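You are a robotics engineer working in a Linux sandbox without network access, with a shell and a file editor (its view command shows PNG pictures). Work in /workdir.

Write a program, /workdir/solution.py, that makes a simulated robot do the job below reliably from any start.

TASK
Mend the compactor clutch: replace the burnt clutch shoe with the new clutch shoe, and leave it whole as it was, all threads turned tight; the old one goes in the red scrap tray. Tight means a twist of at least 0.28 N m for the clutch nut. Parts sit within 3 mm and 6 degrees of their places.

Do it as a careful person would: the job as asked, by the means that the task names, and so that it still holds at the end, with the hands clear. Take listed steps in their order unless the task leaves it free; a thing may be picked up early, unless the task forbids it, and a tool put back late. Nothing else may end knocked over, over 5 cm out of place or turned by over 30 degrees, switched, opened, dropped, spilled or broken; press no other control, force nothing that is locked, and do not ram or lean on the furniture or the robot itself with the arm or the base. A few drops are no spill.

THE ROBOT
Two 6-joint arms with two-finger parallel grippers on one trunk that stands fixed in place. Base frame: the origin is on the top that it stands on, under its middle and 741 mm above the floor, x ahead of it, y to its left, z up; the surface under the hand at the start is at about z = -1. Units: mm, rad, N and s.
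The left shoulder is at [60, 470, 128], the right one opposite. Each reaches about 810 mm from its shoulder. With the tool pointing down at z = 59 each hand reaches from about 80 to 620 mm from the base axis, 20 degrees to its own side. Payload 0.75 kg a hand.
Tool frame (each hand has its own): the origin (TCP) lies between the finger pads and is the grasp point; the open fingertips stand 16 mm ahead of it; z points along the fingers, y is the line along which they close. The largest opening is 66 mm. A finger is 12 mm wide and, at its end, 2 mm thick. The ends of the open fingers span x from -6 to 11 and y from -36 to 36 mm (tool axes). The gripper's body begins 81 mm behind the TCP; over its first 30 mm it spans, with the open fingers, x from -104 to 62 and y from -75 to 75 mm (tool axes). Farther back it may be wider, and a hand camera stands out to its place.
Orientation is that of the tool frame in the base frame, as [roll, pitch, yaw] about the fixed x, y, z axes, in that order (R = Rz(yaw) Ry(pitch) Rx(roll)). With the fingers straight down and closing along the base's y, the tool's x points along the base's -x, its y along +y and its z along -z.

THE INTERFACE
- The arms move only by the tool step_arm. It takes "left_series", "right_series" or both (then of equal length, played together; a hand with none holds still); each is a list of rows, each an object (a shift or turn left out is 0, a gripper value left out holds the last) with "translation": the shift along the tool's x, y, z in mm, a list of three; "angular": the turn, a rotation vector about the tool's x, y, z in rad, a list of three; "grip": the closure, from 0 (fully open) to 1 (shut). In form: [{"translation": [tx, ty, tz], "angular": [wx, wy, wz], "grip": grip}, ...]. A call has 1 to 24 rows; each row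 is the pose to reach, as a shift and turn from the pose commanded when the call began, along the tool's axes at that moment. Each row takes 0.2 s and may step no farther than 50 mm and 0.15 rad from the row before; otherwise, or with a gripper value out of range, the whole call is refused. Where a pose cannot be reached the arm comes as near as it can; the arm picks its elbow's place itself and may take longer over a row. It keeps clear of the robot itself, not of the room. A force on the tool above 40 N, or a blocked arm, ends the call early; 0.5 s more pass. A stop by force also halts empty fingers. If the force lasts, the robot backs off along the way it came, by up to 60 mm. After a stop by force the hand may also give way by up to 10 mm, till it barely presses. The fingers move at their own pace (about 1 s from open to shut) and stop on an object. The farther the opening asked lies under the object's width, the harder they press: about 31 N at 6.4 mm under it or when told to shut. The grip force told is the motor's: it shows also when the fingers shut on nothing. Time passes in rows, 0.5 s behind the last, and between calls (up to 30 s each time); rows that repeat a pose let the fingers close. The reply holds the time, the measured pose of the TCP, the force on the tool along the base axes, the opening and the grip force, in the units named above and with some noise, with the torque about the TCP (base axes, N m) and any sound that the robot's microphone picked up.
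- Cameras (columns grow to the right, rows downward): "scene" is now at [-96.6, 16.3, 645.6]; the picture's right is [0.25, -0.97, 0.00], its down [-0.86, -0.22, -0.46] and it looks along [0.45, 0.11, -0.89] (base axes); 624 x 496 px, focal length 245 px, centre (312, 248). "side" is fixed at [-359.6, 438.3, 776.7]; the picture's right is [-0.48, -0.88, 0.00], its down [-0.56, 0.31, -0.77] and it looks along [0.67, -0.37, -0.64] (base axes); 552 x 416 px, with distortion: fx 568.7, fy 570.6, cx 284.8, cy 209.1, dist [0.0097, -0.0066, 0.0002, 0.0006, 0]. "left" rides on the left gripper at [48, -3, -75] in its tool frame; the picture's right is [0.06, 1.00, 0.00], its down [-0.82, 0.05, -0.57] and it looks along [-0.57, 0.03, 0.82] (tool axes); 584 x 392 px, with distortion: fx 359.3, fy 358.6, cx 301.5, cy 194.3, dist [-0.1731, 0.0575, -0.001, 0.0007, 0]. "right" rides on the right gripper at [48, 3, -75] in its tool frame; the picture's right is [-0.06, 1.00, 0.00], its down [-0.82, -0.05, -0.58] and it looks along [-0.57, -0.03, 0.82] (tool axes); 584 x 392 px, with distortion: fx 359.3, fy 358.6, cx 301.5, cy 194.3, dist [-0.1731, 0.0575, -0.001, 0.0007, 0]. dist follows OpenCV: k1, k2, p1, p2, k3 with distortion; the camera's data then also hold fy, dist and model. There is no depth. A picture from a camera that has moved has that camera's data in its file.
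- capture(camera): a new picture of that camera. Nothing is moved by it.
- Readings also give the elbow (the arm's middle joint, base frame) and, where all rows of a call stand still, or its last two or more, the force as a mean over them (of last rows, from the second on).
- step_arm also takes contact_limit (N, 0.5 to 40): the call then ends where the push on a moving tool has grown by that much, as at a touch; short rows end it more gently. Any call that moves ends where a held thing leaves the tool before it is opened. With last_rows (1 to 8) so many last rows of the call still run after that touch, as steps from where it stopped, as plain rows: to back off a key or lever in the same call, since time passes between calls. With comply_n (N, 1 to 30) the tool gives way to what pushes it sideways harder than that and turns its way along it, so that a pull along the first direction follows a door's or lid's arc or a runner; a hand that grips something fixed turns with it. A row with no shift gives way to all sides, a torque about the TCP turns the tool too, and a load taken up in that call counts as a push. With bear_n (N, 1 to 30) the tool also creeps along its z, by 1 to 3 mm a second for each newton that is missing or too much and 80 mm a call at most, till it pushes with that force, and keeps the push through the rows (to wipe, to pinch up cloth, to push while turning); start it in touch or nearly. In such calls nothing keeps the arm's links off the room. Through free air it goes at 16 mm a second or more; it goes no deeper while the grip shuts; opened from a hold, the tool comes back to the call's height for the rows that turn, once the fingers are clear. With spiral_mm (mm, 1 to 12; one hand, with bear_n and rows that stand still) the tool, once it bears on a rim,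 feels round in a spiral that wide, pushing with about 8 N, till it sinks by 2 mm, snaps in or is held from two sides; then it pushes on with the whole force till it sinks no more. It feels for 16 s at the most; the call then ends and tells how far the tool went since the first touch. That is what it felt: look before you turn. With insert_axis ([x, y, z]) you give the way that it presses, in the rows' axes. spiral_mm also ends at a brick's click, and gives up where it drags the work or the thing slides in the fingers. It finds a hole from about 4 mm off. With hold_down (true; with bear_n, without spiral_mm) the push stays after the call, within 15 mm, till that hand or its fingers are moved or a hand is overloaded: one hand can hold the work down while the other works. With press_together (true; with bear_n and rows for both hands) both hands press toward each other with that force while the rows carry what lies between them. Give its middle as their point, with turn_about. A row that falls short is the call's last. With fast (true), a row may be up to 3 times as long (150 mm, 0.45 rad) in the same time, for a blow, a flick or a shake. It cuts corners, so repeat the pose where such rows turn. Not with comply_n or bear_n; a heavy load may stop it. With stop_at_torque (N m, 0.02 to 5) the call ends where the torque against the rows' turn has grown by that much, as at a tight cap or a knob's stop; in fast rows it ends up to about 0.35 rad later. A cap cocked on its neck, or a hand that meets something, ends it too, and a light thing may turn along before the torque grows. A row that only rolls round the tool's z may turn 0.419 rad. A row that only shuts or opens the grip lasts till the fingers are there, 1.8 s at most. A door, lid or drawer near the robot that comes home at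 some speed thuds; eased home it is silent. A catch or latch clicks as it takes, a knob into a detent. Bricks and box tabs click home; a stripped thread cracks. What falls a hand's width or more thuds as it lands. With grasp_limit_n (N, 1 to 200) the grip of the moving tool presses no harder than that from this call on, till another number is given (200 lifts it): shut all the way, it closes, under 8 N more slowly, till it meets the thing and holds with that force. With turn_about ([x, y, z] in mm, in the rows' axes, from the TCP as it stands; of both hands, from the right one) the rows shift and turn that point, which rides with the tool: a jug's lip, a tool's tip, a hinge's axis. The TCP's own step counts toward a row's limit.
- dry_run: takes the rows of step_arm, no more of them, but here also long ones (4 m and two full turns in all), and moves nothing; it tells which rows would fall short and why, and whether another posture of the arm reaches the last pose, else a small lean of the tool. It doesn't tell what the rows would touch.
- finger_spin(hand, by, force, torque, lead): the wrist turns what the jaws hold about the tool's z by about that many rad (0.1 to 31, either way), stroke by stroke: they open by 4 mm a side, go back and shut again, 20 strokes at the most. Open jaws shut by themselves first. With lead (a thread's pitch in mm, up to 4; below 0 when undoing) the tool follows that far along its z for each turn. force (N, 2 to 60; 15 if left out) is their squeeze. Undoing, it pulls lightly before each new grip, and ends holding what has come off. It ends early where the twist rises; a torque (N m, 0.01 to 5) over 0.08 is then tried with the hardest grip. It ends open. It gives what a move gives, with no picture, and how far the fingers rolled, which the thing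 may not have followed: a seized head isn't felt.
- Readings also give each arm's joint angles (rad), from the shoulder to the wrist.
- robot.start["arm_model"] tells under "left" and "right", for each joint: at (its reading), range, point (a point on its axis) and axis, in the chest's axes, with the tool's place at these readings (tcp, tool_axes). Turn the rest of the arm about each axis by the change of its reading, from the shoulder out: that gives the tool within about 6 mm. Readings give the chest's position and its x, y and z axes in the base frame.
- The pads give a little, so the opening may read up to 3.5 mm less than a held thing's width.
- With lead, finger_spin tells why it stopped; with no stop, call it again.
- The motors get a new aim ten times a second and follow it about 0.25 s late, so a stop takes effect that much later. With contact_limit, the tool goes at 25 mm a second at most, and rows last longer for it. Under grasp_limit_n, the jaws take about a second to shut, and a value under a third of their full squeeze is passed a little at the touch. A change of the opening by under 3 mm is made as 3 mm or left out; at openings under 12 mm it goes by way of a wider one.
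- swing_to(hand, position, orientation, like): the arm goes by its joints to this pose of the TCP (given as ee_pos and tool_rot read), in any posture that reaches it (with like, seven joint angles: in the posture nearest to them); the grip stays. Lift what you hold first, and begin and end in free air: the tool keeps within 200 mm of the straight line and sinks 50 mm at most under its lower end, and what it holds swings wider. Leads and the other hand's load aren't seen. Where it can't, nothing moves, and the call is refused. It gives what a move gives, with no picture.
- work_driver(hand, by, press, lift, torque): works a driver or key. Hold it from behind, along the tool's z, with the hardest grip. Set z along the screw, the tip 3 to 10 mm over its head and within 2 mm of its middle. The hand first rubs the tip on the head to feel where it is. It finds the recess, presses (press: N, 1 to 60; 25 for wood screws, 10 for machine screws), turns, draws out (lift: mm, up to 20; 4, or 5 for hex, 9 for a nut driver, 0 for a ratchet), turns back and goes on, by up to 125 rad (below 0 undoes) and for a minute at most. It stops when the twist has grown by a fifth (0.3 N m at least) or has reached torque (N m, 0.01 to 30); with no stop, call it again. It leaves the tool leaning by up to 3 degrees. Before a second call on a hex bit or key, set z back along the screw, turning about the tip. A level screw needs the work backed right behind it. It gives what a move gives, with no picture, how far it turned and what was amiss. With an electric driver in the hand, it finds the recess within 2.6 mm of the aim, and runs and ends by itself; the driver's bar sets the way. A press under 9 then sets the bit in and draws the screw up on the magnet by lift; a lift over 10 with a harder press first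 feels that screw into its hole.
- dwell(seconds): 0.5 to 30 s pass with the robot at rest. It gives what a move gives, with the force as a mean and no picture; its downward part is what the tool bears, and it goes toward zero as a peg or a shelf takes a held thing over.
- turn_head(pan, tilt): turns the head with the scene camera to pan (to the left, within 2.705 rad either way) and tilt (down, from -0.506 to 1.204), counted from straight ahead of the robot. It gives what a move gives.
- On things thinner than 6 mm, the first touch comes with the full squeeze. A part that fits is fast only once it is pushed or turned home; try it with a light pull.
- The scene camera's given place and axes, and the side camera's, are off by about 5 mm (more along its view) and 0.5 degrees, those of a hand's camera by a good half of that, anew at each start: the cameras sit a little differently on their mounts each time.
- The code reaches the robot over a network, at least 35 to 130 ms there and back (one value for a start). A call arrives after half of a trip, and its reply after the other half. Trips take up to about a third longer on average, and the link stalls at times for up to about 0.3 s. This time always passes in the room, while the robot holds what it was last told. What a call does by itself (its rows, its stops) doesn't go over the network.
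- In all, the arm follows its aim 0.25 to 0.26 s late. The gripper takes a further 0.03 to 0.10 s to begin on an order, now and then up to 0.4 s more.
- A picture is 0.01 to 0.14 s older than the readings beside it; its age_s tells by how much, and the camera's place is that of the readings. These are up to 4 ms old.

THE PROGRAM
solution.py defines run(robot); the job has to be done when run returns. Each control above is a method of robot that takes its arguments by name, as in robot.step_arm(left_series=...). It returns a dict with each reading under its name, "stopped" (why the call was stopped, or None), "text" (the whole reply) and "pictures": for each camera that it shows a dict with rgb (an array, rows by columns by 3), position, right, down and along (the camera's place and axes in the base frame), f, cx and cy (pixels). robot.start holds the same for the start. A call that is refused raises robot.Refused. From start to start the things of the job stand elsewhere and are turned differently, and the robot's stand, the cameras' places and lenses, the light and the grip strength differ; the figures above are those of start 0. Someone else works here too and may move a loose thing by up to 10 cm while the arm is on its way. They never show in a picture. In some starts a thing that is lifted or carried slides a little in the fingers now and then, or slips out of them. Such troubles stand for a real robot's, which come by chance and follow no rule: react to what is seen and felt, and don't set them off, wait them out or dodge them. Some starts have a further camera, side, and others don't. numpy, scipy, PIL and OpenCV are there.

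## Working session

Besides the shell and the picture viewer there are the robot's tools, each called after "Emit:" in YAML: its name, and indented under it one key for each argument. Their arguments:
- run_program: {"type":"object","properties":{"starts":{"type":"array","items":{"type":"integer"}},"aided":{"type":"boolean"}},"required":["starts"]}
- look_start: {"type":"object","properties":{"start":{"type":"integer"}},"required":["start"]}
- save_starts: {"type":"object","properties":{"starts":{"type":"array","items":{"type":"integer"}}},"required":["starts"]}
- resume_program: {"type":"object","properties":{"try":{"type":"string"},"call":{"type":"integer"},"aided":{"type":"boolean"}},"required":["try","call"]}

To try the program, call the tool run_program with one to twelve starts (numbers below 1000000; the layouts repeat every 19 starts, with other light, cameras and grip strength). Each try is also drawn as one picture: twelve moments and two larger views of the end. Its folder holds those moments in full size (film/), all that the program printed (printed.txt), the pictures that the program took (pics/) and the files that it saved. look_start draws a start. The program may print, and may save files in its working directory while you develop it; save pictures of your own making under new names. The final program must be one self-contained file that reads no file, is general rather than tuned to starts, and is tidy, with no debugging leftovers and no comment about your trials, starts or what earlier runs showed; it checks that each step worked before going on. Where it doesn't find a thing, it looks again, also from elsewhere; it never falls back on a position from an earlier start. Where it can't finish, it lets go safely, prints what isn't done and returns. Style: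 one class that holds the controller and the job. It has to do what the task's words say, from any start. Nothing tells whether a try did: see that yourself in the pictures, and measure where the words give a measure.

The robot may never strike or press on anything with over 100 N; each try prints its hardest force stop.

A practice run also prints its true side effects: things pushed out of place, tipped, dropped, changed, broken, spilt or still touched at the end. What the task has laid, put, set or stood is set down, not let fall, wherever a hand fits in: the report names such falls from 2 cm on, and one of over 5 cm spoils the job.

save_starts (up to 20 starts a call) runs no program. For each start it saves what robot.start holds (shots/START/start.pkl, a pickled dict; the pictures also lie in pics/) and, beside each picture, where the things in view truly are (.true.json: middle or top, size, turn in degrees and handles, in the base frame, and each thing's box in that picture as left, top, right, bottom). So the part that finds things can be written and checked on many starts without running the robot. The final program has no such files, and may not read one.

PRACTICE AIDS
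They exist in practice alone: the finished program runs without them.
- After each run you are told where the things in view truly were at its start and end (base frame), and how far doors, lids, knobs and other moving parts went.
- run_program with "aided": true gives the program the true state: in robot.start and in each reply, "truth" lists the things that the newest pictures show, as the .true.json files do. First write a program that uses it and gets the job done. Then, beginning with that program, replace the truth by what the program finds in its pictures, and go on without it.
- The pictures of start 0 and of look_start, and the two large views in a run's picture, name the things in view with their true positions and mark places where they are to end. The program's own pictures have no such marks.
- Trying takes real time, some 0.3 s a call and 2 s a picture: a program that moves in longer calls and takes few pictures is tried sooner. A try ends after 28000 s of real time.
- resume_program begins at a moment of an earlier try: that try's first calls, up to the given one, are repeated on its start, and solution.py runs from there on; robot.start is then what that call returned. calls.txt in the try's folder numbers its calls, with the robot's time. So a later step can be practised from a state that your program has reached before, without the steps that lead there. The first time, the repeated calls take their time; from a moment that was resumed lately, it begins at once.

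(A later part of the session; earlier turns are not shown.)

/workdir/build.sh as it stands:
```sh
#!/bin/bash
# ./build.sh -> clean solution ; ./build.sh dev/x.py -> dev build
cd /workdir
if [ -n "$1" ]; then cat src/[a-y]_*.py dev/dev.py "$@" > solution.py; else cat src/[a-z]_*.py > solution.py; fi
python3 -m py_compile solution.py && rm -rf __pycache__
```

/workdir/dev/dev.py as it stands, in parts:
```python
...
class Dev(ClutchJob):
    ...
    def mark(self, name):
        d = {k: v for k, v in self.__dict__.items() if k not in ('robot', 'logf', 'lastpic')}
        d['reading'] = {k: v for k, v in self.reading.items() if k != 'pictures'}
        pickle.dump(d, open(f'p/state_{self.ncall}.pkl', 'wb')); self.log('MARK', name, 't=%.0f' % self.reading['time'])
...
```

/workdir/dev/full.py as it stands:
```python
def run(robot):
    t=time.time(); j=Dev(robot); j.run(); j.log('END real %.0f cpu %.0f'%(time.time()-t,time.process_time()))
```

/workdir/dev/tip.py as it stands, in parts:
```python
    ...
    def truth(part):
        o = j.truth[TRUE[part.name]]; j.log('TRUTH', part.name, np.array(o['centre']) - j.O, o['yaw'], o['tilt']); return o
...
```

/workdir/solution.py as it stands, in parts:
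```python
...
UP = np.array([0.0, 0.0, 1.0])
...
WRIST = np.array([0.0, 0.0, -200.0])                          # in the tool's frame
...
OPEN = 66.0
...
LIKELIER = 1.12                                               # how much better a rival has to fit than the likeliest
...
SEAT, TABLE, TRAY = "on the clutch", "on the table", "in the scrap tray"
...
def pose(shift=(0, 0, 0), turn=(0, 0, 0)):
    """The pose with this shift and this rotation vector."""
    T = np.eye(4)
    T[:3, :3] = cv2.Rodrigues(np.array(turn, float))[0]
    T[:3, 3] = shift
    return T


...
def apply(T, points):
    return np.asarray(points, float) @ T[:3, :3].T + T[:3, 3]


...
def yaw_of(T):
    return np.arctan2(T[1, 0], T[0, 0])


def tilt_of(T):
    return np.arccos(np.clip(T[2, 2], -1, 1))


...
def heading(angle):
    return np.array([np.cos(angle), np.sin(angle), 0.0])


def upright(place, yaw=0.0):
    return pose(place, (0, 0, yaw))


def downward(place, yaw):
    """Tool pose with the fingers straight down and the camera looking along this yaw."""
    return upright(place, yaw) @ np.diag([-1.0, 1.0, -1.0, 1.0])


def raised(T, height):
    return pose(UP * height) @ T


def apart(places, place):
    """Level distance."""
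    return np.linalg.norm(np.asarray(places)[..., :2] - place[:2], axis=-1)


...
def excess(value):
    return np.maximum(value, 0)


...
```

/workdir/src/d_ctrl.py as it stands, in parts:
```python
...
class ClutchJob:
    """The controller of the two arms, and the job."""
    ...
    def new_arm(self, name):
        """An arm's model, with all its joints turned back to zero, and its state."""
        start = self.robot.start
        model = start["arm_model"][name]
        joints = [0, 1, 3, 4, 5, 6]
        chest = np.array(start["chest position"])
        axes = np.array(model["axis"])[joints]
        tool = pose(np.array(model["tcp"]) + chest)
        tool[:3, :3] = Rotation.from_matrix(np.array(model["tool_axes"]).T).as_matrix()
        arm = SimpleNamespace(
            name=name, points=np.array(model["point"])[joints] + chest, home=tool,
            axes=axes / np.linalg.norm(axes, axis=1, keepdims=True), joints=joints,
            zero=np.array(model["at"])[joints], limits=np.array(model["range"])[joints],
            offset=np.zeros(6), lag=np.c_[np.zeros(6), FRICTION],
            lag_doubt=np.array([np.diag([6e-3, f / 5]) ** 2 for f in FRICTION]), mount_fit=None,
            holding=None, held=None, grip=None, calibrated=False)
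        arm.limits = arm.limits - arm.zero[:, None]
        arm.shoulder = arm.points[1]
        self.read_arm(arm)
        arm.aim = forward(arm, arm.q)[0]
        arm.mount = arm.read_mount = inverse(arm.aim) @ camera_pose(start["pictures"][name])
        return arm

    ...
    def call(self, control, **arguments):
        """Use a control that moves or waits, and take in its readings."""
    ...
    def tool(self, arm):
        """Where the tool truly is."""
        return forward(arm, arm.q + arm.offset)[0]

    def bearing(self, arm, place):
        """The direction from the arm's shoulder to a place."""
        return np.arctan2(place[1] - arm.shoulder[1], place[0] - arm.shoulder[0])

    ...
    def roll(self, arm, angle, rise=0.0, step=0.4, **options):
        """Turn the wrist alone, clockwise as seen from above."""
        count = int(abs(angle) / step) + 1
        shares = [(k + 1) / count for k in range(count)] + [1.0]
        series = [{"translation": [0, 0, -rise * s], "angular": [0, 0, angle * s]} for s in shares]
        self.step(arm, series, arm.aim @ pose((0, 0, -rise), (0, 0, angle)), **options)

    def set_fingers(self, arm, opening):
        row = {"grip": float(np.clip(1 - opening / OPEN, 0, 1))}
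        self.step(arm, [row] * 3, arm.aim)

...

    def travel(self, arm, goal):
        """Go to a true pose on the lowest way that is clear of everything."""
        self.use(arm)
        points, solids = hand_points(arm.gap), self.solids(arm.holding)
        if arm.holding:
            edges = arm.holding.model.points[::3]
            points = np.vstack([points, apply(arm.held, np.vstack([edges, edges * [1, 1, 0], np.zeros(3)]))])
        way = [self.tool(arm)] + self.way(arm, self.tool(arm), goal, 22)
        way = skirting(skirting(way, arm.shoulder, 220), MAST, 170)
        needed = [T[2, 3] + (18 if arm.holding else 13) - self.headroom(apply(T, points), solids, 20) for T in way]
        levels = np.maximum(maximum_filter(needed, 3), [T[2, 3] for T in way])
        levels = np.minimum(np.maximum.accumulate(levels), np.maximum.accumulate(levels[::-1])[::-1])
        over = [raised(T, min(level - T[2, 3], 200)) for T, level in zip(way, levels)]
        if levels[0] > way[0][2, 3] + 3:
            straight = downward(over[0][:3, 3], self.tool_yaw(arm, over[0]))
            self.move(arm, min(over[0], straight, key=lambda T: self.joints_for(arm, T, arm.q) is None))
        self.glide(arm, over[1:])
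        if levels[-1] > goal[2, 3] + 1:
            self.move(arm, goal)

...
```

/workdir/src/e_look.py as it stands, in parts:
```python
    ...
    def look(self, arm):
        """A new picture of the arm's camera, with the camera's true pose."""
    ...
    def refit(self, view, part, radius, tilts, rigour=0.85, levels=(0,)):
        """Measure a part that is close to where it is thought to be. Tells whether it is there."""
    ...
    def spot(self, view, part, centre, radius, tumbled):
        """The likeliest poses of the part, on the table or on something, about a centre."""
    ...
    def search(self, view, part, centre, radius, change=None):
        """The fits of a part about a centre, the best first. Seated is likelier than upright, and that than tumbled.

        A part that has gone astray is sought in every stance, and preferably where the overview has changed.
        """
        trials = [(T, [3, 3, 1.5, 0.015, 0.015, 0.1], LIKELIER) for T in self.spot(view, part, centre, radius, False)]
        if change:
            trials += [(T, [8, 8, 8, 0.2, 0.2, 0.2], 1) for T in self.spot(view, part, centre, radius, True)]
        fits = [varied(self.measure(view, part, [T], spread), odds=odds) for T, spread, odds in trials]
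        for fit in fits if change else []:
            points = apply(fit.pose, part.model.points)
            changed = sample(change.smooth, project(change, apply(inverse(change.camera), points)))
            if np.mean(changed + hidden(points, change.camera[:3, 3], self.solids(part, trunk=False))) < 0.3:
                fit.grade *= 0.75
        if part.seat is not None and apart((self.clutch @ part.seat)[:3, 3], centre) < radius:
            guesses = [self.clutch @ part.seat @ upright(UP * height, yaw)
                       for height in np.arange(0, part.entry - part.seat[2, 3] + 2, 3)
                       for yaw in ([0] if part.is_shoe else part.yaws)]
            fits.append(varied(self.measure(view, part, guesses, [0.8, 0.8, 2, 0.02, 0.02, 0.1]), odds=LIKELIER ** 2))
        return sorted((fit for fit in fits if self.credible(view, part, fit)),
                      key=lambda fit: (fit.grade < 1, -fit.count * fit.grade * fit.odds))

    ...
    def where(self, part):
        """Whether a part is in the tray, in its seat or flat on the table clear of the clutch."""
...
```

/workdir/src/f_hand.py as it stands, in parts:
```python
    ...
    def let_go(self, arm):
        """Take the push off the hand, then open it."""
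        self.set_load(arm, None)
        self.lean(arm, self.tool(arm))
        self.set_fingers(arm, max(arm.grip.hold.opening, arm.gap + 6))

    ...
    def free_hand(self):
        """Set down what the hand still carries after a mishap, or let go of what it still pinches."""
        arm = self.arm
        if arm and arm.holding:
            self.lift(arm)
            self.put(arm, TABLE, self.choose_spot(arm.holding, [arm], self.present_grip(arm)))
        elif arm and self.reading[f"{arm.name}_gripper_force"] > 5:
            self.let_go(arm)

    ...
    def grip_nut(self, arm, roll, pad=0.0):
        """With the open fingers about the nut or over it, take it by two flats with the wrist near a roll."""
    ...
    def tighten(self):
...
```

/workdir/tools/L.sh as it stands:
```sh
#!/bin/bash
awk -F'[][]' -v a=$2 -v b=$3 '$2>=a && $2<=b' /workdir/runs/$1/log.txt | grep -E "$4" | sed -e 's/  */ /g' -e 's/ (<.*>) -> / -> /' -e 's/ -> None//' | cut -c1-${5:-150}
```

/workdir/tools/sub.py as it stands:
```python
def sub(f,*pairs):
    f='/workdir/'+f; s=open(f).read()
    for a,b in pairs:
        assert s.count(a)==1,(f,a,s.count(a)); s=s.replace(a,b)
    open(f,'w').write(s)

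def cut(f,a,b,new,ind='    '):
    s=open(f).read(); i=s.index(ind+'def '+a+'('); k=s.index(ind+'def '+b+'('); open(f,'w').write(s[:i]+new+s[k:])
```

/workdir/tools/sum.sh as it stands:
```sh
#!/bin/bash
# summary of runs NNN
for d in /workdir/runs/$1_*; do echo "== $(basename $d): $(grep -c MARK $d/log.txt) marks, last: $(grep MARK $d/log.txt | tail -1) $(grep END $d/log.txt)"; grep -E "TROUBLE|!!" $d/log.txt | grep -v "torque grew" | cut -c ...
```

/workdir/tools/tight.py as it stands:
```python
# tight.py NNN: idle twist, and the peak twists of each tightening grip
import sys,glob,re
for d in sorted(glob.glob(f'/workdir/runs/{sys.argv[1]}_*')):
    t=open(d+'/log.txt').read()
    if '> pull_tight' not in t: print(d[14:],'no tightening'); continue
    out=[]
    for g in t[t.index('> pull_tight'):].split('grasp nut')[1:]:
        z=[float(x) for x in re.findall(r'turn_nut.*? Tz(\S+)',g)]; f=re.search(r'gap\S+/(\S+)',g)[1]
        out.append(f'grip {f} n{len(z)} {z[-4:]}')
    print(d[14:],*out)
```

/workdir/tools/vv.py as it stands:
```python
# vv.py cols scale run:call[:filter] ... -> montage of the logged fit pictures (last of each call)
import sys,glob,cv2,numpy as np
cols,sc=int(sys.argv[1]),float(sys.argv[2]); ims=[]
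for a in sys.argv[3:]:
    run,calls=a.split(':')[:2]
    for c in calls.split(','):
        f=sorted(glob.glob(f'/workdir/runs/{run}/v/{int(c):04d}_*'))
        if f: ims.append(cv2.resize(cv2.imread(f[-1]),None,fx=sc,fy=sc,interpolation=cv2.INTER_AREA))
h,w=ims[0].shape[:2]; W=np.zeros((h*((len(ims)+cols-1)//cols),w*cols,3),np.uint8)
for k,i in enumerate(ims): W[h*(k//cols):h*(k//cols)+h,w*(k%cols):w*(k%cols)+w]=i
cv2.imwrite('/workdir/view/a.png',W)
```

```bash
cd /workdir && tools/L.sh 037_start67 442 512 . 190 | grep -v "stops so far" | grep -vE "where|> find|strays" | head -42; python3 tools/vv.py 3 0.5 037_start67:365,373,459,473 037_start68:327,335; ls runs/037_start67/v | awk -F_ '$1>=442 && $1<=475' | tr '\n' ' '
```

```text
[442] see new_shoe:any sup 0.89 n 185 [-74.1 113.9 0.1] y-16.2 t0.4
[443] plan new shoe on the clutch -> (right grip(w22.8 back[ 0. -0. -1.] rest124 c3.0) on the table <[ 304.3 -592. 18.4] y-180 t124.0>) | l [-53.1 175.2 92.5] t0.1 F[-0.7 1.4 0.1] Tz0.02 gap
[443] > take new shoe grip(w22.8 back[ 0. -0. -1.] rest124 c3.0)
[445] travel <[300. 446.5 300. ] y180 t180.0> | l [ 25.9 589.5 301.9] t0.6 F[-2.3 -0.8 -2.4] Tz0.0 gap65.9/0.0
[449] travel <[196.4 -25.3 43.2] y-106 t179.6> | r [-73.4 118. 46.9] t0.2 F[-0.8 0.6 0.4] Tz0.0 gap39.0/0.1
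[450] see new_shoe sup 0.77 n 156 [-73.5 114.6 20.7] y-17.2 t179.5
[451] settle x1 miss 0.49 | r [-72.7 117.5 43.4] t0.6 F[0.5 1.6 0.5] Tz0.01 gap39.0/0.0
[452] settle x0 miss 0.40 | r [-72.4 117.1 29.8] t0.7 F[0.1 1.1 1.2] Tz0.07 gap39.0/0.0
[453] grasp new shoe | r [-72.6 117.1 29.8] t0.7 F[ 0.5 -0.1 2.6] Tz0.0 gap22.2/33.3
[455] slide to (8.00) -> 6.63 | r [-72.6 116.7 36.4] t0.6 F[ 0.1 0.3 -3.5] Tz0.02 gap22.2/32.8 part[-73.6 114.1 27.4]
[455] > put on the table <[ 304.3 -592. 18.4] y-180 t124.0>
[459] travel <[ 311.8 -594.7 40.5] y90 t124.0> | r [ 42.3 -452.9 41.4] t56.1 F[-0.4 0.8 -0.9] Tz0.0 gap22.2/33.4 part[ 34.8 -450.1 36.3]
[464] slide to (-20) -> -8.40 | r [ 42.1 -451.5 26. ] t56.2 F[-1.2 1.5 9.6] Tz-0.05 gap22.2/32.7 part[ 34.5 -448.8 20.9]
[466] let_go | r [ 42.1 -451.4 26.1] t56.2 F[ 0. -0.3 0.2] Tz-0.04 gap30.4/0.3
[471] travel <[ 237. -598.1 83.8] y-167 t180.0> | r [ -34.9 -454.5 85.9] t0.4 F[ 1.3 -1.2 -0.1] Tz-0.03 gap38.2/0.0
[473] see new_shoe:up sup 0.39 n 93 [ 21.7 -450.6 -5.5] y-0.5 t0.3
[474] travel <[ 300. -446.5 300. ] y180 t180.0> | r [ 30.5 -310.1 301.9] t0.2 F[-1.2 -0.5 -2.1] Tz0.03 gap65.9/0.0
[477] travel <[ 348.5 -564.7 83.8] y32 t180.0> | r [ 80. -417.3 82.3] t0.7 F[0. 1.4 0.6] Tz0.0 gap65.9/0.2
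[478] see new_shoe:any sup 0.84 n 186 [ 22.4 -450.4 11.3] y22.0 t91.0
[480] travel <[ 252.3 -560.6 84.9] y153 t180.0> | r [ -17.2 -420. 89.9] t0.6 F[ 2.3 -0.6 0.1] Tz-0.05 gap65.9/0.1
[481] see new_shoe:any sup 0.90 n 197 [ 22.9 -450.3 11.5] y75.9 t90.2
[482] plan new shoe on the clutch -> (right grip(w20 back[ 1. -0. 0.] rest34 c3.1) on the table <[273.6 8. 4.3] y-0 t34.0>) | r [ -17.2 -420. 89.9] t0.6 F[ 2.3 -0.6 0.1] Tz-0.05 gap65.9/0.1
[482] > take new shoe grip(w20 back[ 1. -0. 0.] rest34 c3.1)
[485] travel <[ 302.4 -595.2 46.1] y89 t179.2> | r [ 33.5 -451.8 49.3] t0.8 F[ 2. -1.4 -0.8] Tz0.01 gap37.8/0.1
[487] settle x2 miss 0.54 | r [ 33.3 -452.8 45.7] t0.7 F[-0.8 -0.4 -1. ] Tz-0.04 gap37.8/0.0
[488] settle x0 miss 0.37 | r [ 33.1 -453. 28.9] t0.8 F[ 0.3 -0.4 0.8] Tz0.0 gap37.8/0.1
[489] grasp new shoe | r [ 33.5 -452.4 28.2] t1.1 F[ 0.2 -0.9 2.1] Tz0.04 gap19.9/33.2
[491] slide to (8.00) -> 7.75 | r [ 33.4 -452.3 36. ] t1.3 F[-0.3 0.3 -3.5] Tz0.0 gap19.9/33.0 part[ 42.8 -450.5 19.1]
[491] > put on the table <[273.6 8. 4.3] y-0 t34.0>
[497] travel <[254.6 2.8 38.5] y-60 t123.8> | r [-14.9 145.7 41.3] t56.4 F[ 0.1 0.9 -0.8] Tz0.02 gap19.9/33.6 part[ -6.3 148.1 24.2]
[504] slide to (-20) -> -6.94 | r [-14. 147.4 25.3] t57.1 F[-0.6 -2.1 9.7] Tz-0.04 gap19.9/33.2 part[ -5.3 150. 8.2]
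[506] let_go | r [-13.9 147.5 25.4] t57.0 F[-0.1 -0.4 -0.3] Tz0.01 gap30.0/0.6
[511] travel <[213.3 30.4 83.8] y166 t180.0> | r [-60. 173.6 84.6] t0.4 F[-0.8 -3.3 0.3] Tz0.03 gap37.1/0.1
0442_361_new_shoe:any.jpg 0450_362_new_shoe.jpg 0473_366_new_shoe:up.jpg 
```

View /workdir/view/a.png

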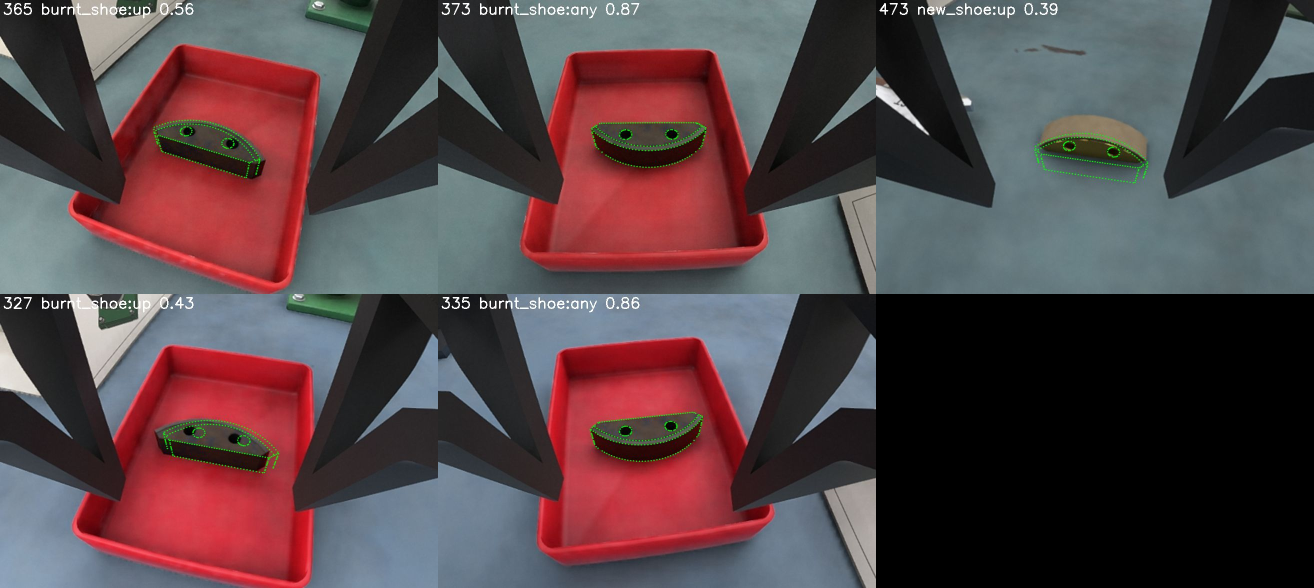

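```bash
cd /workdir && python3 - <<'E'
exec(open('tools/sub.py').read())
sub('src/d_ctrl.py',("holding=None, held=None, grip=None, calibrated=False)","holding=None, held=None, grip=None, shut=False, calibrated=False)"),
("""        row = {"grip": float(np.clip(1 - opening / OPEN, 0, 1))}
""","""        row, arm.shut = {"grip": float(np.clip(1 - opening / OPEN, 0, 1))}, opening == 0
"""),
("""        over = [raised(T, min(level - T[2, 3], 200)) for T, level in zip(way, levels)]
""","""        over = [self.reaching_up(arm, T, min(level - T[2, 3], 200)) for T, level in zip(way, levels)]
"""),
('''    def travel(self, arm, goal):''','''    def reaching_up(self, arm, T, height):
        """A tool pose raised by a height. Where the arm would be too short for that, the tool leans outward."""
        high = raised(T, height)
        before, after = (np.linalg.norm(apply(A, WRIST) - arm.shoulder) for A in (T, high))
        lean = 1.1 * excess(after - max(before, 588)) / np.linalg.norm(WRIST)
        place = high[:3, 3]
        return pose(place, np.cross(heading(self.bearing(arm, place)), UP) * lean) @ pose(-place) @ high

    def travel(self, arm, goal):'''))
sub('src/f_hand.py',('''        """Set down what the hand still carries after a mishap, or let go of what it still pinches."""''','''        """After a mishap, set down what the hand still carries, or open the fingers that have lost it."""'''),
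('''        elif arm and self.reading[f"{arm.name}_gripper_force"] > 5:''','''        elif arm and arm.shut:'''))
sub('src/e_look.py',("""        trials = [(T, [3, 3, 1.5, 0.015, 0.015, 0.1], LIKELIER) for T in self.spot(view, part, centre, radius, False)]
""","""        flat = self.spot(view, part, centre, radius, False)
        if part.pose is not None and self.where(part) in (TABLE, TRAY) and apart(part.pose[:3, 3], centre) < radius:
            flat.append(upright(part.pose[:3, 3], yaw_of(part.pose)))
        trials = [(T, [3, 3, 1.5, 0.015, 0.015, 0.1], LIKELIER) for T in flat]
"""))
E
./build.sh; python3 - <<'E'
import numpy as np
exec(open('/workdir/solution.py').read())
arm=SimpleNamespace(shoulder=np.array([60,470,128.]))
j=ClutchJob.__new__(ClutchJob)
for p in ([271,-73,60],[271,-40,60],[300,100,60]):
  T=downward(p,1.0)
  for h in (0,60,120):
    H=j.reaching_up(arm,T,h); print(p,h,np.linalg.norm(apply(raised(T,h),WRIST)-arm.shoulder).round(),np.linalg.norm(apply(H,WRIST)-arm.shoulder).round(),(180-np.degrees(tilt_of(H))).round(1))
E
tools/L.sh 037_start64 228 262 . 150 | grep -vE "where|> find|strays|travel" | head -30
```

```text
[271, -73, 60] 0 597.0 597.0 0.0
[271, -73, 60] 60 613.0 596.0 5.1
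[271, -73, 60] 120 635.0 596.0 11.8
[271, -40, 60] 0 567.0 567.0 0.0
[271, -40, 60] 60 584.0 584.0 0.0
[271, -40, 60] 120 607.0 588.0 5.9
[300, 100, 60] 0 460.0 460.0 0.0
[300, 100, 60] 60 481.0 481.0 0.0
[300, 100, 60] 120 508.0 508.0 0.0
[237] !! step_arm stopped in row 1 (right hand): the held thing left the tool; the commanded pose is now the measured one
[237] TROUBLE in slide the cover slipped from the fingers | r [ 0.5 3.8 149.5] t0.4 F[ 0.5 0.9 -1.4] Tz0.04 gap0.0/25.6
[239] let_go | r [ -0.4 5.4 149.8] t0.8 F[0.9 1.1 0.7] Tz-0.05 gap48.0/0.0
[243] see cover:up sup 0.87 n 186 [-2.1 -1. 71.5] y80.2 t0.1
[247] see cover:any sup 0.89 n 189 [-1. -2. 72.1] y75.4 t0.2
[249] see cover:any sup 0.85 n 177 [ 0. -0.3 66.7] y77.9 t0.4
[251] see cover:any sup 0.85 n 175 [-0.1 -0.3 67.6] y78.0 t0.2
[252] plan cover on the table -> (right grip(w33.6 back[-0. -0. 1.] rest0 c0.0) on the table <[ 260. -208. -7.1] y0 t0.0>) | r [ 15. -67.4 158.9] t0.3
[252] > take cover grip(w33.6 back[-0. -0. 1.] rest0 c0.0)
[256] see cover sup 0.84 n 116 [-0.8 -0.1 67. ] y78.1 t0.3
[259] settle x3 miss 0.52 | r [ 0.9 2. 105.7] t0.1 F[-2.2 -1.7 0. ] Tz0.0 gap48.0/0.2
[260] settle x0 miss 0.94 | r [ 1.1 2.9 88.7] t0.5 F[ 0.4 -0.1 0.5] Tz-0.01 gap48.0/0.0
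[261] grasp cover | r [ 1.2 2.5 88.2] t0.3 F[ 0.2 -0.2 2.3] Tz0.01 gap33.4/33.0
```

```bash
cd /workdir && ./build.sh dev/full.py; sed -i 's/grep -v "torque grew"/grep -vE "torque grew|stops so far: [0-9]+, the hardest at [0-9]+ N$|left the tool"/' tools/sum.sh
```

```text
(no output)
```

Emit:
run_program:
  starts: [69,70,71,72,73,74,75,1076,2077,3078,4079,5080]

```text
start 69: the program ran to its end; ended at 1380 s after 740 calls; force stops 0; side effects: none; picture: runs/038_start69/film.png
truly, at the start (base frame, mm): clutch shoe middle [134.0, -227.0, 4.0], turned 48.0 degrees; clutch drum middle [267.0, -47.0, 73.0], turned -105.0 degrees; belt sheave middle [267.0, -47.0, 91.0], turned -105.0 degrees; cup washer middle [267.0, -47.0, 107.0], turned -105.0 degrees; clutch nut middle [267.0, -47.0, 116.0], turned -105.0 degrees; red scrap tray top [420.0, 222.0, -2.0], turned -101.0 degrees; leaflet middle [488.0, -207.0, 127.0], turned -100.0 degrees; spanner middle [311.0, -292.0, 13.0], turned -104.0 degrees; scrap tray middle [420.0, 222.0, 11.0], turned -101.0 degrees
truly, at the end (base frame, mm): clutch shoe middle [229.0, -37.0, 50.0], turned 165.0 degrees; clutch shoe middle [294.0, -20.0, 50.0], turned 45.0 degrees; clutch drum middle [267.0, -48.0, 73.0], turned -47.0 degrees; belt sheave middle [266.0, -48.0, 91.0], turned -104.0 degrees; cup washer middle [267.0, -47.0, 107.0], turned -105.0 degrees; clutch nut middle [267.0, -47.0, 116.0], turned -106.0 degrees; burnt clutch shoe middle [418.0, 215.0, 8.0], turned -100.0 degrees; red scrap tray top [421.0, 222.0, -2.0], turned -101.0 degrees; spanner middle [311.0, -292.0, 13.0], turned -104.0 degrees; leaflet middle [488.0, -207.0, 127.0], turned -100.0 degrees; scrap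 tray middle [421.0, 222.0, 11.0], turned -101.0 degrees

start 70: the program ran to its end; ended at 1149 s after 679 calls; force stops 0; side effects: none; picture: runs/038_start70/film.png
truly, at the start (base frame, mm): clutch shoe middle [98.0, -293.0, 3.0], turned -113.0 degrees; clutch drum middle [309.0, -154.0, 72.0], turned -92.0 degrees; belt sheave middle [309.0, -154.0, 90.0], turned -92.0 degrees; cup washer middle [309.0, -154.0, 106.0], turned -92.0 degrees; clutch nut middle [309.0, -154.0, 115.0], turned -92.0 degrees; red scrap tray top [398.0, 144.0, -3.0], turned -88.0 degrees; spanner middle [408.0, -382.0, 12.0], turned -91.0 degrees
truly, at the end (base frame, mm): clutch shoe middle [271.0, -152.0, 49.0], turned 178.0 degrees; clutch drum middle [309.0, -154.0, 72.0], turned -93.0 degrees; belt sheave middle [309.0, -153.0, 90.0], turned -90.0 degrees; cup washer middle [309.0, -154.0, 106.0], turned -93.0 degrees; clutch nut middle [309.0, -154.0, 115.0], turned 58.0 degrees; burnt clutch shoe middle [406.0, 143.0, 7.0], turned -90.0 degrees; red scrap tray top [399.0, 144.0, -3.0], turned -88.0 degrees; spanner middle [408.0, -382.0, 12.0], turned -91.0 degrees; scrap tray middle [399.0, 144.0, 11.0], turned -88.0 degrees

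start 71: the program ran to its end; ended at 1336 s after 791 calls; force stops 0; side effects: none; picture: runs/038_start71/film.png
truly, at the start (base frame, mm): clutch shoe middle [95.0, 37.0, 4.0], turned -110.0 degrees; clutch drum middle [252.0, 99.0, 73.0], turned -75.0 degrees; belt sheave middle [252.0, 99.0, 91.0], turned -75.0 degrees; cup washer middle [252.0, 99.0, 107.0], turned -75.0 degrees; clutch nut middle [252.0, 99.0, 116.0], turned -75.0 degrees; red scrap tray top [254.0, 410.0, -2.0], turned -71.0 degrees; scrap tray middle [254.0, 410.0, 11.0], turned -71.0 degrees; leaflet middle [533.0, 162.0, 127.0], turned -76.0 degrees
truly, at the end (base frame, mm): clutch shoe middle [215.0, 89.0, 50.0], turned -165.0 degrees; clutch drum middle [252.0, 99.0, 73.0], turned -75.0 degrees; belt sheave middle [252.0, 99.0, 91.0], turned -76.0 degrees; cup washer middle [252.0, 99.0, 107.0], turned -78.0 degrees; clutch nut middle [252.0, 99.0, 116.0], turned -171.0 degrees; burnt clutch shoe middle [253.0, 410.0, 8.0], turned -69.0 degrees; red scrap tray top [254.0, 410.0, -2.0], turned -71.0 degrees; scrap tray middle [254.0, 410.0, 11.0], turned -71.0 degrees; leaflet middle [533.0, 162.0, 127.0], turned -76.0 degrees

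start 72: the program ran to its end; ended at 1170 s after 676 calls; force stops 0; side effects: none; picture: runs/038_start72/film.png
truly, at the start (base frame, mm): clutch shoe middle [342.0, 54.0, 9.0], turned 109.0 degrees; clutch drum middle [337.0, -71.0, 78.0], turned -76.0 degrees; belt sheave middle [337.0, -71.0, 96.0], turned -76.0 degrees; cup washer middle [337.0, -71.0, 112.0], turned -76.0 degrees; clutch nut middle [337.0, -71.0, 124.0], turned -112.0 degrees; red scrap tray top [342.0, 240.0, 3.0], turned -72.0 degrees; scrap tray middle [342.0, 240.0, 17.0], turned -72.0 degrees; spanner middle [494.0, -263.0, 18.0], turned -76.0 degrees; leaflet middle [630.0, -18.0, 132.0], turned -68.0 degrees
truly, at the end (base frame, mm): clutch shoe middle [300.0, -80.0, 55.0], turned -166.0 degrees; shoe cover middle [337.0, -71.0, 74.0], turned -102.0 degrees; clutch drum middle [337.0, -71.0, 78.0], turned -78.0 degrees; belt sheave middle [337.0, -71.0, 96.0], turned -74.0 degrees; cup washer middle [337.0, -70.0, 112.0], turned -78.0 degrees; clutch nut middle [337.0, -71.0, 121.0], turned -53.0 degrees; burnt clutch shoe middle [351.0, 238.0, 13.0], turned -75.0 degrees; red scrap tray top [342.0, 240.0, 3.0], turned -72.0 degrees; scrap tray middle [342.0, 240.0, 17.0], turned -72.0 degrees; spanner middle [494.0, -263.0, 18.0], turned -76.0 degrees

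start 73: the program ran to its end; ended at 1100 s after 655 calls; force stops 0; side effects: none; picture: runs/038_start73/film.png
truly, at the start (base frame, mm): clutch shoe middle [282.0, -289.0, 8.0], turned 174.0 degrees; clutch drum middle [309.0, 18.0, 77.0], turned -77.0 degrees; belt sheave middle [309.0, 18.0, 95.0], turned -77.0 degrees; cup washer middle [309.0, 18.0, 111.0], turned -77.0 degrees; clutch nut middle [309.0, 18.0, 122.0], turned 73.0 degrees; red scrap tray top [321.0, 328.0, 2.0], turned -73.0 degrees; scrap tray middle [321.0, 328.0, 15.0], turned -73.0 degrees; spanner middle [461.0, -179.0, 17.0], turned -77.0 degrees; leaflet middle [617.0, -6.0, 130.0], turned -86.0 degrees
truly, at the end (base frame, mm): clutch shoe middle [272.0, 9.0, 54.0], turned -168.0 degrees; clutch drum middle [309.0, 18.0, 77.0], turned -73.0 degrees; belt sheave middle [309.0, 18.0, 95.0], turned -55.0 degrees; cup washer middle [309.0, 18.0, 111.0], turned 93.0 degrees; clutch nut middle [309.0, 18.0, 120.0], turned 70.0 degrees; burnt clutch shoe middle [331.0, 328.0, 12.0], turned -75.0 degrees; red scrap tray top [321.0, 328.0, 2.0], turned -73.0 degrees; scrap tray middle [321.0, 328.0, 15.0], turned -73.0 degrees; spanner middle [461.0, -179.0, 17.0], turned -77.0 degrees

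start 74: the program ran to its end; ended at 1093 s after 650 calls; force stops 0; side effects: none; picture: runs/038_start74/film.png
truly, at the start (base frame, mm): clutch shoe middle [8.0, -205.0, 1.0], turned -81.0 degrees; clutch drum middle [229.0, -188.0, 70.0], turned -103.0 degrees; belt sheave middle [229.0, -188.0, 88.0], turned -103.0 degrees; cup washer middle [229.0, -188.0, 104.0], turned -103.0 degrees; clutch nut middle [229.0, -188.0, 114.0], turned 157.0 degrees; red scrap tray top [377.0, 86.0, -5.0], turned -99.0 degrees; leaflet middle [467.0, -362.0, 123.0], turned -109.0 degrees; spanner middle [279.0, -431.0, 10.0], turned -103.0 degrees
truly, at the end (base frame, mm): clutch shoe middle [192.0, -178.0, 47.0], turned 166.0 degrees; shoe cover middle [230.0, -187.0, 66.0], turned -103.0 degrees; clutch drum middle [230.0, -187.0, 70.0], turned -75.0 degrees; belt sheave middle [230.0, -188.0, 88.0], turned -106.0 degrees; cup washer middle [230.0, -187.0, 104.0], turned -103.0 degrees; clutch nut middle [229.0, -188.0, 113.0], turned 68.0 degrees; burnt clutch shoe middle [390.0, 85.0, 5.0], turned -100.0 degrees; red scrap tray top [377.0, 86.0, -5.0], turned -99.0 degrees; spanner middle [279.0, -431.0, 10.0], turned -103.0 degrees; leaflet middle [467.0, -362.0, 123.0], turned -109.0 degrees

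start 75: the program ran to its end; ended at 1123 s after 686 calls; force stops 0; side effects: none; picture: runs/038_start75/film.png
truly, at the start (base frame, mm): clutch shoe middle [94.0, -22.0, 5.0], turned 29.0 degrees; clutch drum middle [252.0, 72.0, 74.0], turned -78.0 degrees; belt sheave middle [252.0, 72.0, 92.0], turned -78.0 degrees; cup washer middle [252.0, 72.0, 108.0], turned -78.0 degrees; clutch nut middle [252.0, 72.0, 120.0], turned -136.0 degrees; red scrap tray top [268.0, 382.0, -1.0], turned -74.0 degrees; scrap tray middle [268.0, 382.0, 12.0], turned -74.0 degrees; leaflet middle [529.0, 213.0, 127.0], turned -81.0 degrees
truly, at the end (base frame, mm): clutch shoe middle [214.0, 64.0, 51.0], turned -169.0 degrees; clutch drum middle [252.0, 72.0, 74.0], turned -54.0 degrees; belt sheave middle [252.0, 71.0, 92.0], turned -79.0 degrees; cup washer middle [252.0, 71.0, 108.0], turned -79.0 degrees; clutch nut middle [252.0, 72.0, 117.0], turned -172.0 degrees; burnt clutch shoe middle [265.0, 375.0, 9.0], turned -74.0 degrees; red scrap tray top [268.0, 382.0, -1.0], turned -74.0 degrees; scrap tray middle [268.0, 382.0, 12.0], turned -74.0 degrees; leaflet middle [529.0, 213.0, 127.0], turned -81.0 degrees; spanner middle [401.0, -127.0, 14.0], turned -78.0 degrees

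start 1076: the program ran to its end; ended at 1059 s after 673 calls; force stops 0; side effects: none; picture: runs/038_start1076/film.png
truly, at the start (base frame, mm): clutch shoe middle [134.0, -227.0, 4.0], turned 48.0 degrees; clutch drum middle [267.0, -47.0, 73.0], turned -105.0 degrees; belt sheave middle [267.0, -47.0, 91.0], turned -105.0 degrees; cup washer middle [267.0, -47.0, 107.0], turned -105.0 degrees; clutch nut middle [267.0, -47.0, 116.0], turned -105.0 degrees; red scrap tray top [420.0, 222.0, -2.0], turned -101.0 degrees; leaflet middle [488.0, -207.0, 127.0], turned -100.0 degrees; spanner middle [311.0, -292.0, 13.0], turned -104.0 degrees; scrap tray middle [420.0, 222.0, 11.0], turned -101.0 degrees
truly, at the end (base frame, mm): clutch shoe middle [229.0, -38.0, 50.0], turned 165.0 degrees; clutch drum middle [266.0, -47.0, 73.0], turned -103.0 degrees; belt sheave middle [266.0, -48.0, 91.0], turned -104.0 degrees; cup washer middle [266.0, -47.0, 107.0], turned -168.0 degrees; clutch nut middle [267.0, -47.0, 116.0], turned 136.0 degrees; burnt clutch shoe middle [418.0, 224.0, 8.0], turned -100.0 degrees; red scrap tray top [421.0, 222.0, -2.0], turned -101.0 degrees; spanner middle [311.0, -292.0, 13.0], turned -104.0 degrees; leaflet middle [488.0, -207.0, 127.0], turned -100.0 degrees; scrap tray middle [421.0, 222.0, 11.0], turned -101.0 degrees

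start 2077: the program ran to its end; ended at 1002 s after 602 calls; force stops 0; side effects: none; picture: runs/038_start2077/film.png
truly, at the start (base frame, mm): clutch shoe middle [210.0, -254.0, 1.0], turned -20.0 degrees; clutch drum middle [266.0, -20.0, 70.0], turned -78.0 degrees; belt sheave middle [266.0, -20.0, 88.0], turned -78.0 degrees; cup washer middle [266.0, -20.0, 104.0], turned -78.0 degrees; clutch nut middle [266.0, -20.0, 116.0], turned -133.0 degrees; red scrap tray top [279.0, 290.0, -5.0], turned -74.0 degrees; spanner middle [417.0, -217.0, 10.0], turned -77.0 degrees; scrap tray middle [279.0, 290.0, 8.0], turned -74.0 degrees; leaflet middle [560.0, -8.0, 123.0], turned -73.0 degrees
truly, at the end (base frame, mm): clutch shoe middle [228.0, -29.0, 47.0], turned -168.0 degrees; clutch drum middle [266.0, -20.0, 70.0], turned -77.0 degrees; belt sheave middle [266.0, -20.0, 88.0], turned -77.0 degrees; cup washer middle [266.0, -20.0, 104.0], turned -80.0 degrees; clutch nut middle [266.0, -20.0, 113.0], turned -165.0 degrees; burnt clutch shoe middle [280.0, 286.0, 5.0], turned -75.0 degrees; red scrap tray top [279.0, 290.0, -5.0], turned -74.0 degrees; scrap tray middle [279.0, 290.0, 8.0], turned -74.0 degrees; spanner middle [417.0, -217.0, 10.0], turned -77.0 degrees

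start 3078: the program ran to its end; ended at 1149 s after 670 calls; force stops 0; side effects: none; picture: runs/038_start3078/film.png
truly, at the start (base frame, mm): clutch shoe middle [263.0, -234.0, 9.0], turned 38.0 degrees; clutch drum middle [315.0, 45.0, 78.0], turned -76.0 degrees; belt sheave middle [315.0, 45.0, 96.0], turned -76.0 degrees; cup washer middle [315.0, 45.0, 112.0], turned -76.0 degrees; clutch nut middle [315.0, 45.0, 122.0], turned 52.0 degrees; red scrap tray top [319.0, 356.0, 3.0], turned -72.0 degrees; scrap tray middle [319.0, 356.0, 17.0], turned -72.0 degrees; spanner middle [473.0, -147.0, 18.0], turned -75.0 degrees; leaflet middle [620.0, 23.0, 132.0], turned -70.0 degrees
truly, at the end (base frame, mm): clutch shoe middle [278.0, 36.0, 55.0], turned -166.0 degrees; clutch drum middle [315.0, 46.0, 78.0], turned 134.0 degrees; belt sheave middle [315.0, 46.0, 96.0], turned -76.0 degrees; cup washer middle [316.0, 45.0, 112.0], turned -100.0 degrees; clutch nut middle [315.0, 45.0, 121.0], turned 13.0 degrees; burnt clutch shoe middle [321.0, 350.0, 13.0], turned -69.0 degrees; red scrap tray top [319.0, 356.0, 3.0], turned -72.0 degrees; scrap tray middle [319.0, 356.0, 17.0], turned -72.0 degrees; spanner middle [473.0, -147.0, 18.0], turned -75.0 degrees

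start 4079: the program ran to its end; ended at 1429 s after 733 calls; force stops 0; side effects: none; picture: runs/038_start4079/film.png
truly, at the start (base frame, mm): clutch shoe middle [98.0, -293.0, 3.0], turned -113.0 degrees; clutch drum middle [309.0, -154.0, 72.0], turned -92.0 degrees; belt sheave middle [309.0, -154.0, 90.0], turned -92.0 degrees; cup washer middle [309.0, -154.0, 106.0], turned -92.0 degrees; clutch nut middle [309.0, -154.0, 115.0], turned -92.0 degrees; red scrap tray top [398.0, 144.0, -3.0], turned -88.0 degrees; spanner middle [408.0, -382.0, 12.0], turned -91.0 degrees; leaflet middle [598.0, -102.0, 126.0], turned -89.0 degrees
truly, at the end (base frame, mm): clutch shoe middle [271.0, -152.0, 49.0], turned 178.0 degrees; clutch drum middle [310.0, -153.0, 72.0], turned -93.0 degrees; belt sheave middle [310.0, -153.0, 90.0], turned -94.0 degrees; cup washer middle [309.0, -154.0, 106.0], turned 179.0 degrees; clutch nut middle [309.0, -154.0, 115.0], turned 118.0 degrees; burnt clutch shoe middle [402.0, 138.0, 7.0], turned -90.0 degrees; red scrap tray top [398.0, 144.0, -3.0], turned -88.0 degrees; spanner middle [408.0, -382.0, 12.0], turned -91.0 degrees; scrap tray middle [398.0, 144.0, 11.0], turned -88.0 degrees

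start 5080: the program ran to its end; ended at 1102 s after 640 calls; force stops 0; side effects: none; picture: runs/038_start5080/film.png
truly, at the start (base frame, mm): clutch shoe middle [167.0, -228.0, 3.0], turned -109.0 degrees; clutch drum middle [251.0, -79.0, 72.0], turned -102.0 degrees; belt sheave middle [251.0, -79.0, 90.0], turned -102.0 degrees; cup washer middle [251.0, -79.0, 106.0], turned -102.0 degrees; clutch nut middle [251.0, -79.0, 118.0], turned 163.0 degrees; red scrap tray top [389.0, 199.0, -3.0], turned -98.0 degrees; scrap tray middle [389.0, 199.0, 11.0], turned -98.0 degrees; spanner middle [309.0, -320.0, 12.0], turned -101.0 degrees; leaflet middle [526.0, -191.0, 126.0], turned -102.0 degrees
truly, at the end (base frame, mm): clutch shoe middle [213.0, -71.0, 49.0], turned 169.0 degrees; clutch drum middle [251.0, -79.0, 72.0], turned -105.0 degrees; belt sheave middle [251.0, -78.0, 90.0], turned -102.0 degrees; cup washer middle [251.0, -79.0, 106.0], turned -101.0 degrees; clutch nut middle [251.0, -79.0, 115.0], turned 119.0 degrees; burnt clutch shoe middle [389.0, 199.0, 7.0], turned -99.0 degrees; red scrap tray top [389.0, 199.0, -3.0], turned -98.0 degrees; spanner middle [309.0, -320.0, 12.0], turned -101.0 degrees; leaflet middle [526.0, -191.0, 126.0], turned -102.0 degrees; scrap tray middle [389.0, 199.0, 11.0], turned -98.0 degrees
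```

```bash
cd /workdir; cp -r src old/src_v038; tools/sum.sh 038 140 8 | cut -c1-140; python3 tools/tight.py 038; cat tools/ends.py; ls runs/038_start72/film
```

```text
== 038_start1076: 12 marks, last: [512] MARK nut on the clutch t=823 [673] END real 957 cpu 38
[148]  TROUBLE in travel the washer slipped from the fingers | r [-133.1  -62.2   59.3] t0.6 F[ 0.9  2.3 -0.4] Tz0.0 gap0.0/14.1
== 038_start2077: 12 marks, last: [487] MARK nut on the clutch t=803 [602] END real 845 cpu 31
== 038_start3078: 12 marks, last: [553] MARK nut on the clutch t=948 [670] END real 958 cpu 40
[482]  TROUBLE in travel the washer slipped from the fingers | l [-51.2  70.3 118.1] t0.4 F[ 0.   0.3 -1.1] Tz-0.03 gap0.0/25.7
== 038_start4079: 12 marks, last: [619] MARK nut on the clutch t=1232 [733] END real 1257 cpu 191
[577]  TROUBLE in travel the washer slipped from the fingers | r [ -27.5 -149.9   55.8] t0.9 F[-0.2 -0.6 -1.5] Tz0.05 gap8.1/0.1
== 038_start5080: 12 marks, last: [526] MARK nut on the clutch t=906 [640] END real 976 cpu 73
[323]  TROUBLE in travel the new shoe slipped from the fingers | r [ -86.7 -145.9   67.2] t0.6 F[-0.5 -0.7 -1.4] Tz-0.01 gap0.0/26.0
== 038_start69: 12 marks, last: [519] MARK nut on the clutch t=916 [740] END real 1178 cpu 114
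[183]   !! force [-3.6 -3.5 17.8]
[533]  TROUBLE in travel the nut slipped from the fingers | r [ -37.3 -105.5   64.8] t0.3 F[-0.9 -2.   0.2] Tz0.03 gap0.0/19.0
[594]   !! force [ 0.2 -8.7 16.8]
== 038_start70: 12 marks, last: [538] MARK nut on the clutch t=893 [679] END real 1001 cpu 71
[112]   !! force [-1.6 -4.9 19.1]
[551]  TROUBLE in travel the nut slipped from the fingers | r [-50.5  -9.7 148. ] t0.4 F[-1.  -1.1 -0.6] Tz0.04 gap0.0/19.7
== 038_start71: 12 marks, last: [610] MARK nut on the clutch t=1052 [791] END real 1245 cpu 114
[110]  TROUBLE in slide the nut slipped from the fingers | l [ -0.8   1.2 161.8] t0.4 F[-0.3  0.  -2. ] Tz0.0 gap0.0/16.4
[321]  TROUBLE in slide the burnt shoe slipped from the fingers | l [-39.3 -13.2  92.5] t12.7 F[-0.7 -0.3 -1.9] Tz0.04 gap0.0/17.1
[622]  TROUBLE in travel the nut slipped from the fingers | l [ 22.  148.3  53.6] t1.7 F[-0.3  0.6 -0.4] Tz-0.04 gap0.0/13.0
== 038_start72: 12 marks, last: [552] MARK nut on the clutch t=962 [676] END real 1002 cpu 58
== 038_start73: 12 marks, last: [532] MARK nut on the clutch t=899 [655] END real 948 cpu 65
[479]  TROUBLE in travel the washer slipped from the fingers | l [-121.8   83.2   35.9] t0.9 F[-0.2  0.1 -1.6] Tz-0.03 gap1.9/0.1
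== 038_start74: 12 marks, last: [534] MARK nut on the clutch t=896 [650] END real 930 cpu 51
[76]   !! force [  2.7   4.1 -17.4]
[556]   !! force [  2.1   4.5 -18. ]
== 038_start75: 12 marks, last: [576] MARK nut on the clutch t=939 [686] END real 956 cpu 59
[434] TROUBLE in take the drum is no longer where it was | l [-232.7   91.7   84.2] t0.4 F[-0.2  2.4  0.3] Tz-0.05 gap52.0/0.0
[596]   !! force [  1.1  -5.2 -17.5]
038_start1076 grip 20.4 n6 [0.31, 0.31, 0.29, 0.29] grip 20.4 n6 [0.27, 0.31, 0.32, 0.34] grip 19.9 n6 [0.32, 0.28, 0.31, 0.29] grip 20.1 n5 [0.36, 0.3, 0.27, 0.29]
038_start2077 grip 33.1 n4 [0.18, 0.3, 0.41, 0.45]
038_start3078 grip 33.2 n4 [0.2, 0.39, 0.42, 0.39]
038_start4079 grip 31.8 n4 [0.2, 0.34, 0.42, 0.47]
038_start5080 grip 33.2 n4 [0.22, 0.38, 0.34, 0.43]
038_start69 grip 33.4 n4 [0.28, 0.35, 0.38, 0.46]
038_start70 grip 33.2 n4 [0.17, 0.36, 0.43, 0.43]
038_start71 grip 21.8 n7 [0.3, 0.37, 0.29, 0.38] grip 22.3 n6 [0.35, 0.31, 0.35, 0.32] grip 21.9 n6 [0.33, 0.3, 0.31, 0.26] grip 22.0 n6 [0.34, 0.33, 0.32, 0.29]
038_start72 grip 25.4 n5 [0.34, 0.39, 0.4, 0.39]
038_start73 grip 30.7 n4 [0.22, 0.4, 0.45, 0.49]
038_start74 grip 33.2 n4 [0.24, 0.4, 0.39, 0.5]
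038_start75 grip 33.7 n4 [0.19, 0.36, 0.4, 0.45]
# ends.py run... -> tiles the last film frames
exec(open('/workdir/tools/lib.py').read())
ims=[]
for r in sys.argv[1:]:
    im=cv2.imread(sorted(glob.glob(f'/workdir/runs/{r}/film/*.png'))[-1]); h,w=im.shape[:2]
    im=cv2.resize(im[int(.25*h):int(.8*h),int(.3*w):int(.85*w)],None,fx=1.5,fy=1.5,interpolation=cv2.INTER_CUBIC); cv2.putText(im,r,(3,16),0,.6,(255,255,255),2); ims.append(im)
tile(ims,3)
00_0s.png
01_52s.png
02_92s.png
03_148s.png
04_227s.png
05_325s.png
06_416s.png
07_527s.png
08_637s.png
09_779s.png
10_962s.png
11_1170s.png
```

```bash
cd /workdir; cat > dev/twist.py <<'E'
class Tw(Resumed):
    def yaw(self, tag):
        arm = self.arm
        self.refit(self.look(arm), self.nut, 1.5, (0.005, 0.005))
        o = self.truth.get('clutch nut') or {}
        print(tag, 'true yaw', o.get('yaw'), 'seen %.1f' % np.degrees(yaw_of(self.nut.pose)), o.get('centre'))
    def slow(self, arm, pad, n=8, da=0.03):
        self.grip_nut(arm, 0.5, pad=pad); self.lean(arm, self.tool(arm)); out = []
        for _ in range(n):
            self.roll(arm, da); out.append((arm.twist, arm.gap))
        self.let_go(arm); print('  ', *[f'{a:.2f}/{b:.1f}' for a, b in out]); self.yaw(f'slow pad {pad}')
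    def quick(self, arm, angle, pad=3.5, **k):
        self.grip_nut(arm, 0.5, pad=pad); self.lean(arm, self.tool(arm))
        self.roll(arm, angle, step=0.419, **k); print('  ', arm.twist, arm.gap); self.let_go(arm); self.yaw(f'quick {angle} {k}')
    def pull_tight(self, arm):
        self.mark('run down')
        idle = []
        for _ in range(16):
            self.roll(arm, 0.03); idle.append(arm.twist)
        back = []
        for _ in range(16):
            self.roll(arm, -0.03); back.append(arm.twist)
        print('idle', np.mean(idle[2:]), np.std(idle[2:]), 'back', np.mean(back[2:]))
        self.yaw('run down')
        self.slow(arm, 3.5); self.slow(arm, 3.5); self.slow(arm, 2); self.slow(arm, 5)
        for a in (0.2, 0.3, 0.41, 0.41, 0.41): self.quick(arm, a)
        self.grip_nut(arm, 0.5, pad=3.5); self.lean(arm, self.tool(arm))
        r = self.call('finger_spin', hand=arm.name, by=0.5, force=60, torque=0.6, lead=1.75); print(r['text'][:300])
        self.yaw('spin')
def run(robot):
    j = Tw(robot, '/workdir/runs/038_start1076/p/state_512.pkl'); j.tighten()
E
./build.sh dev/twist.py
```

```text
(no output)
```

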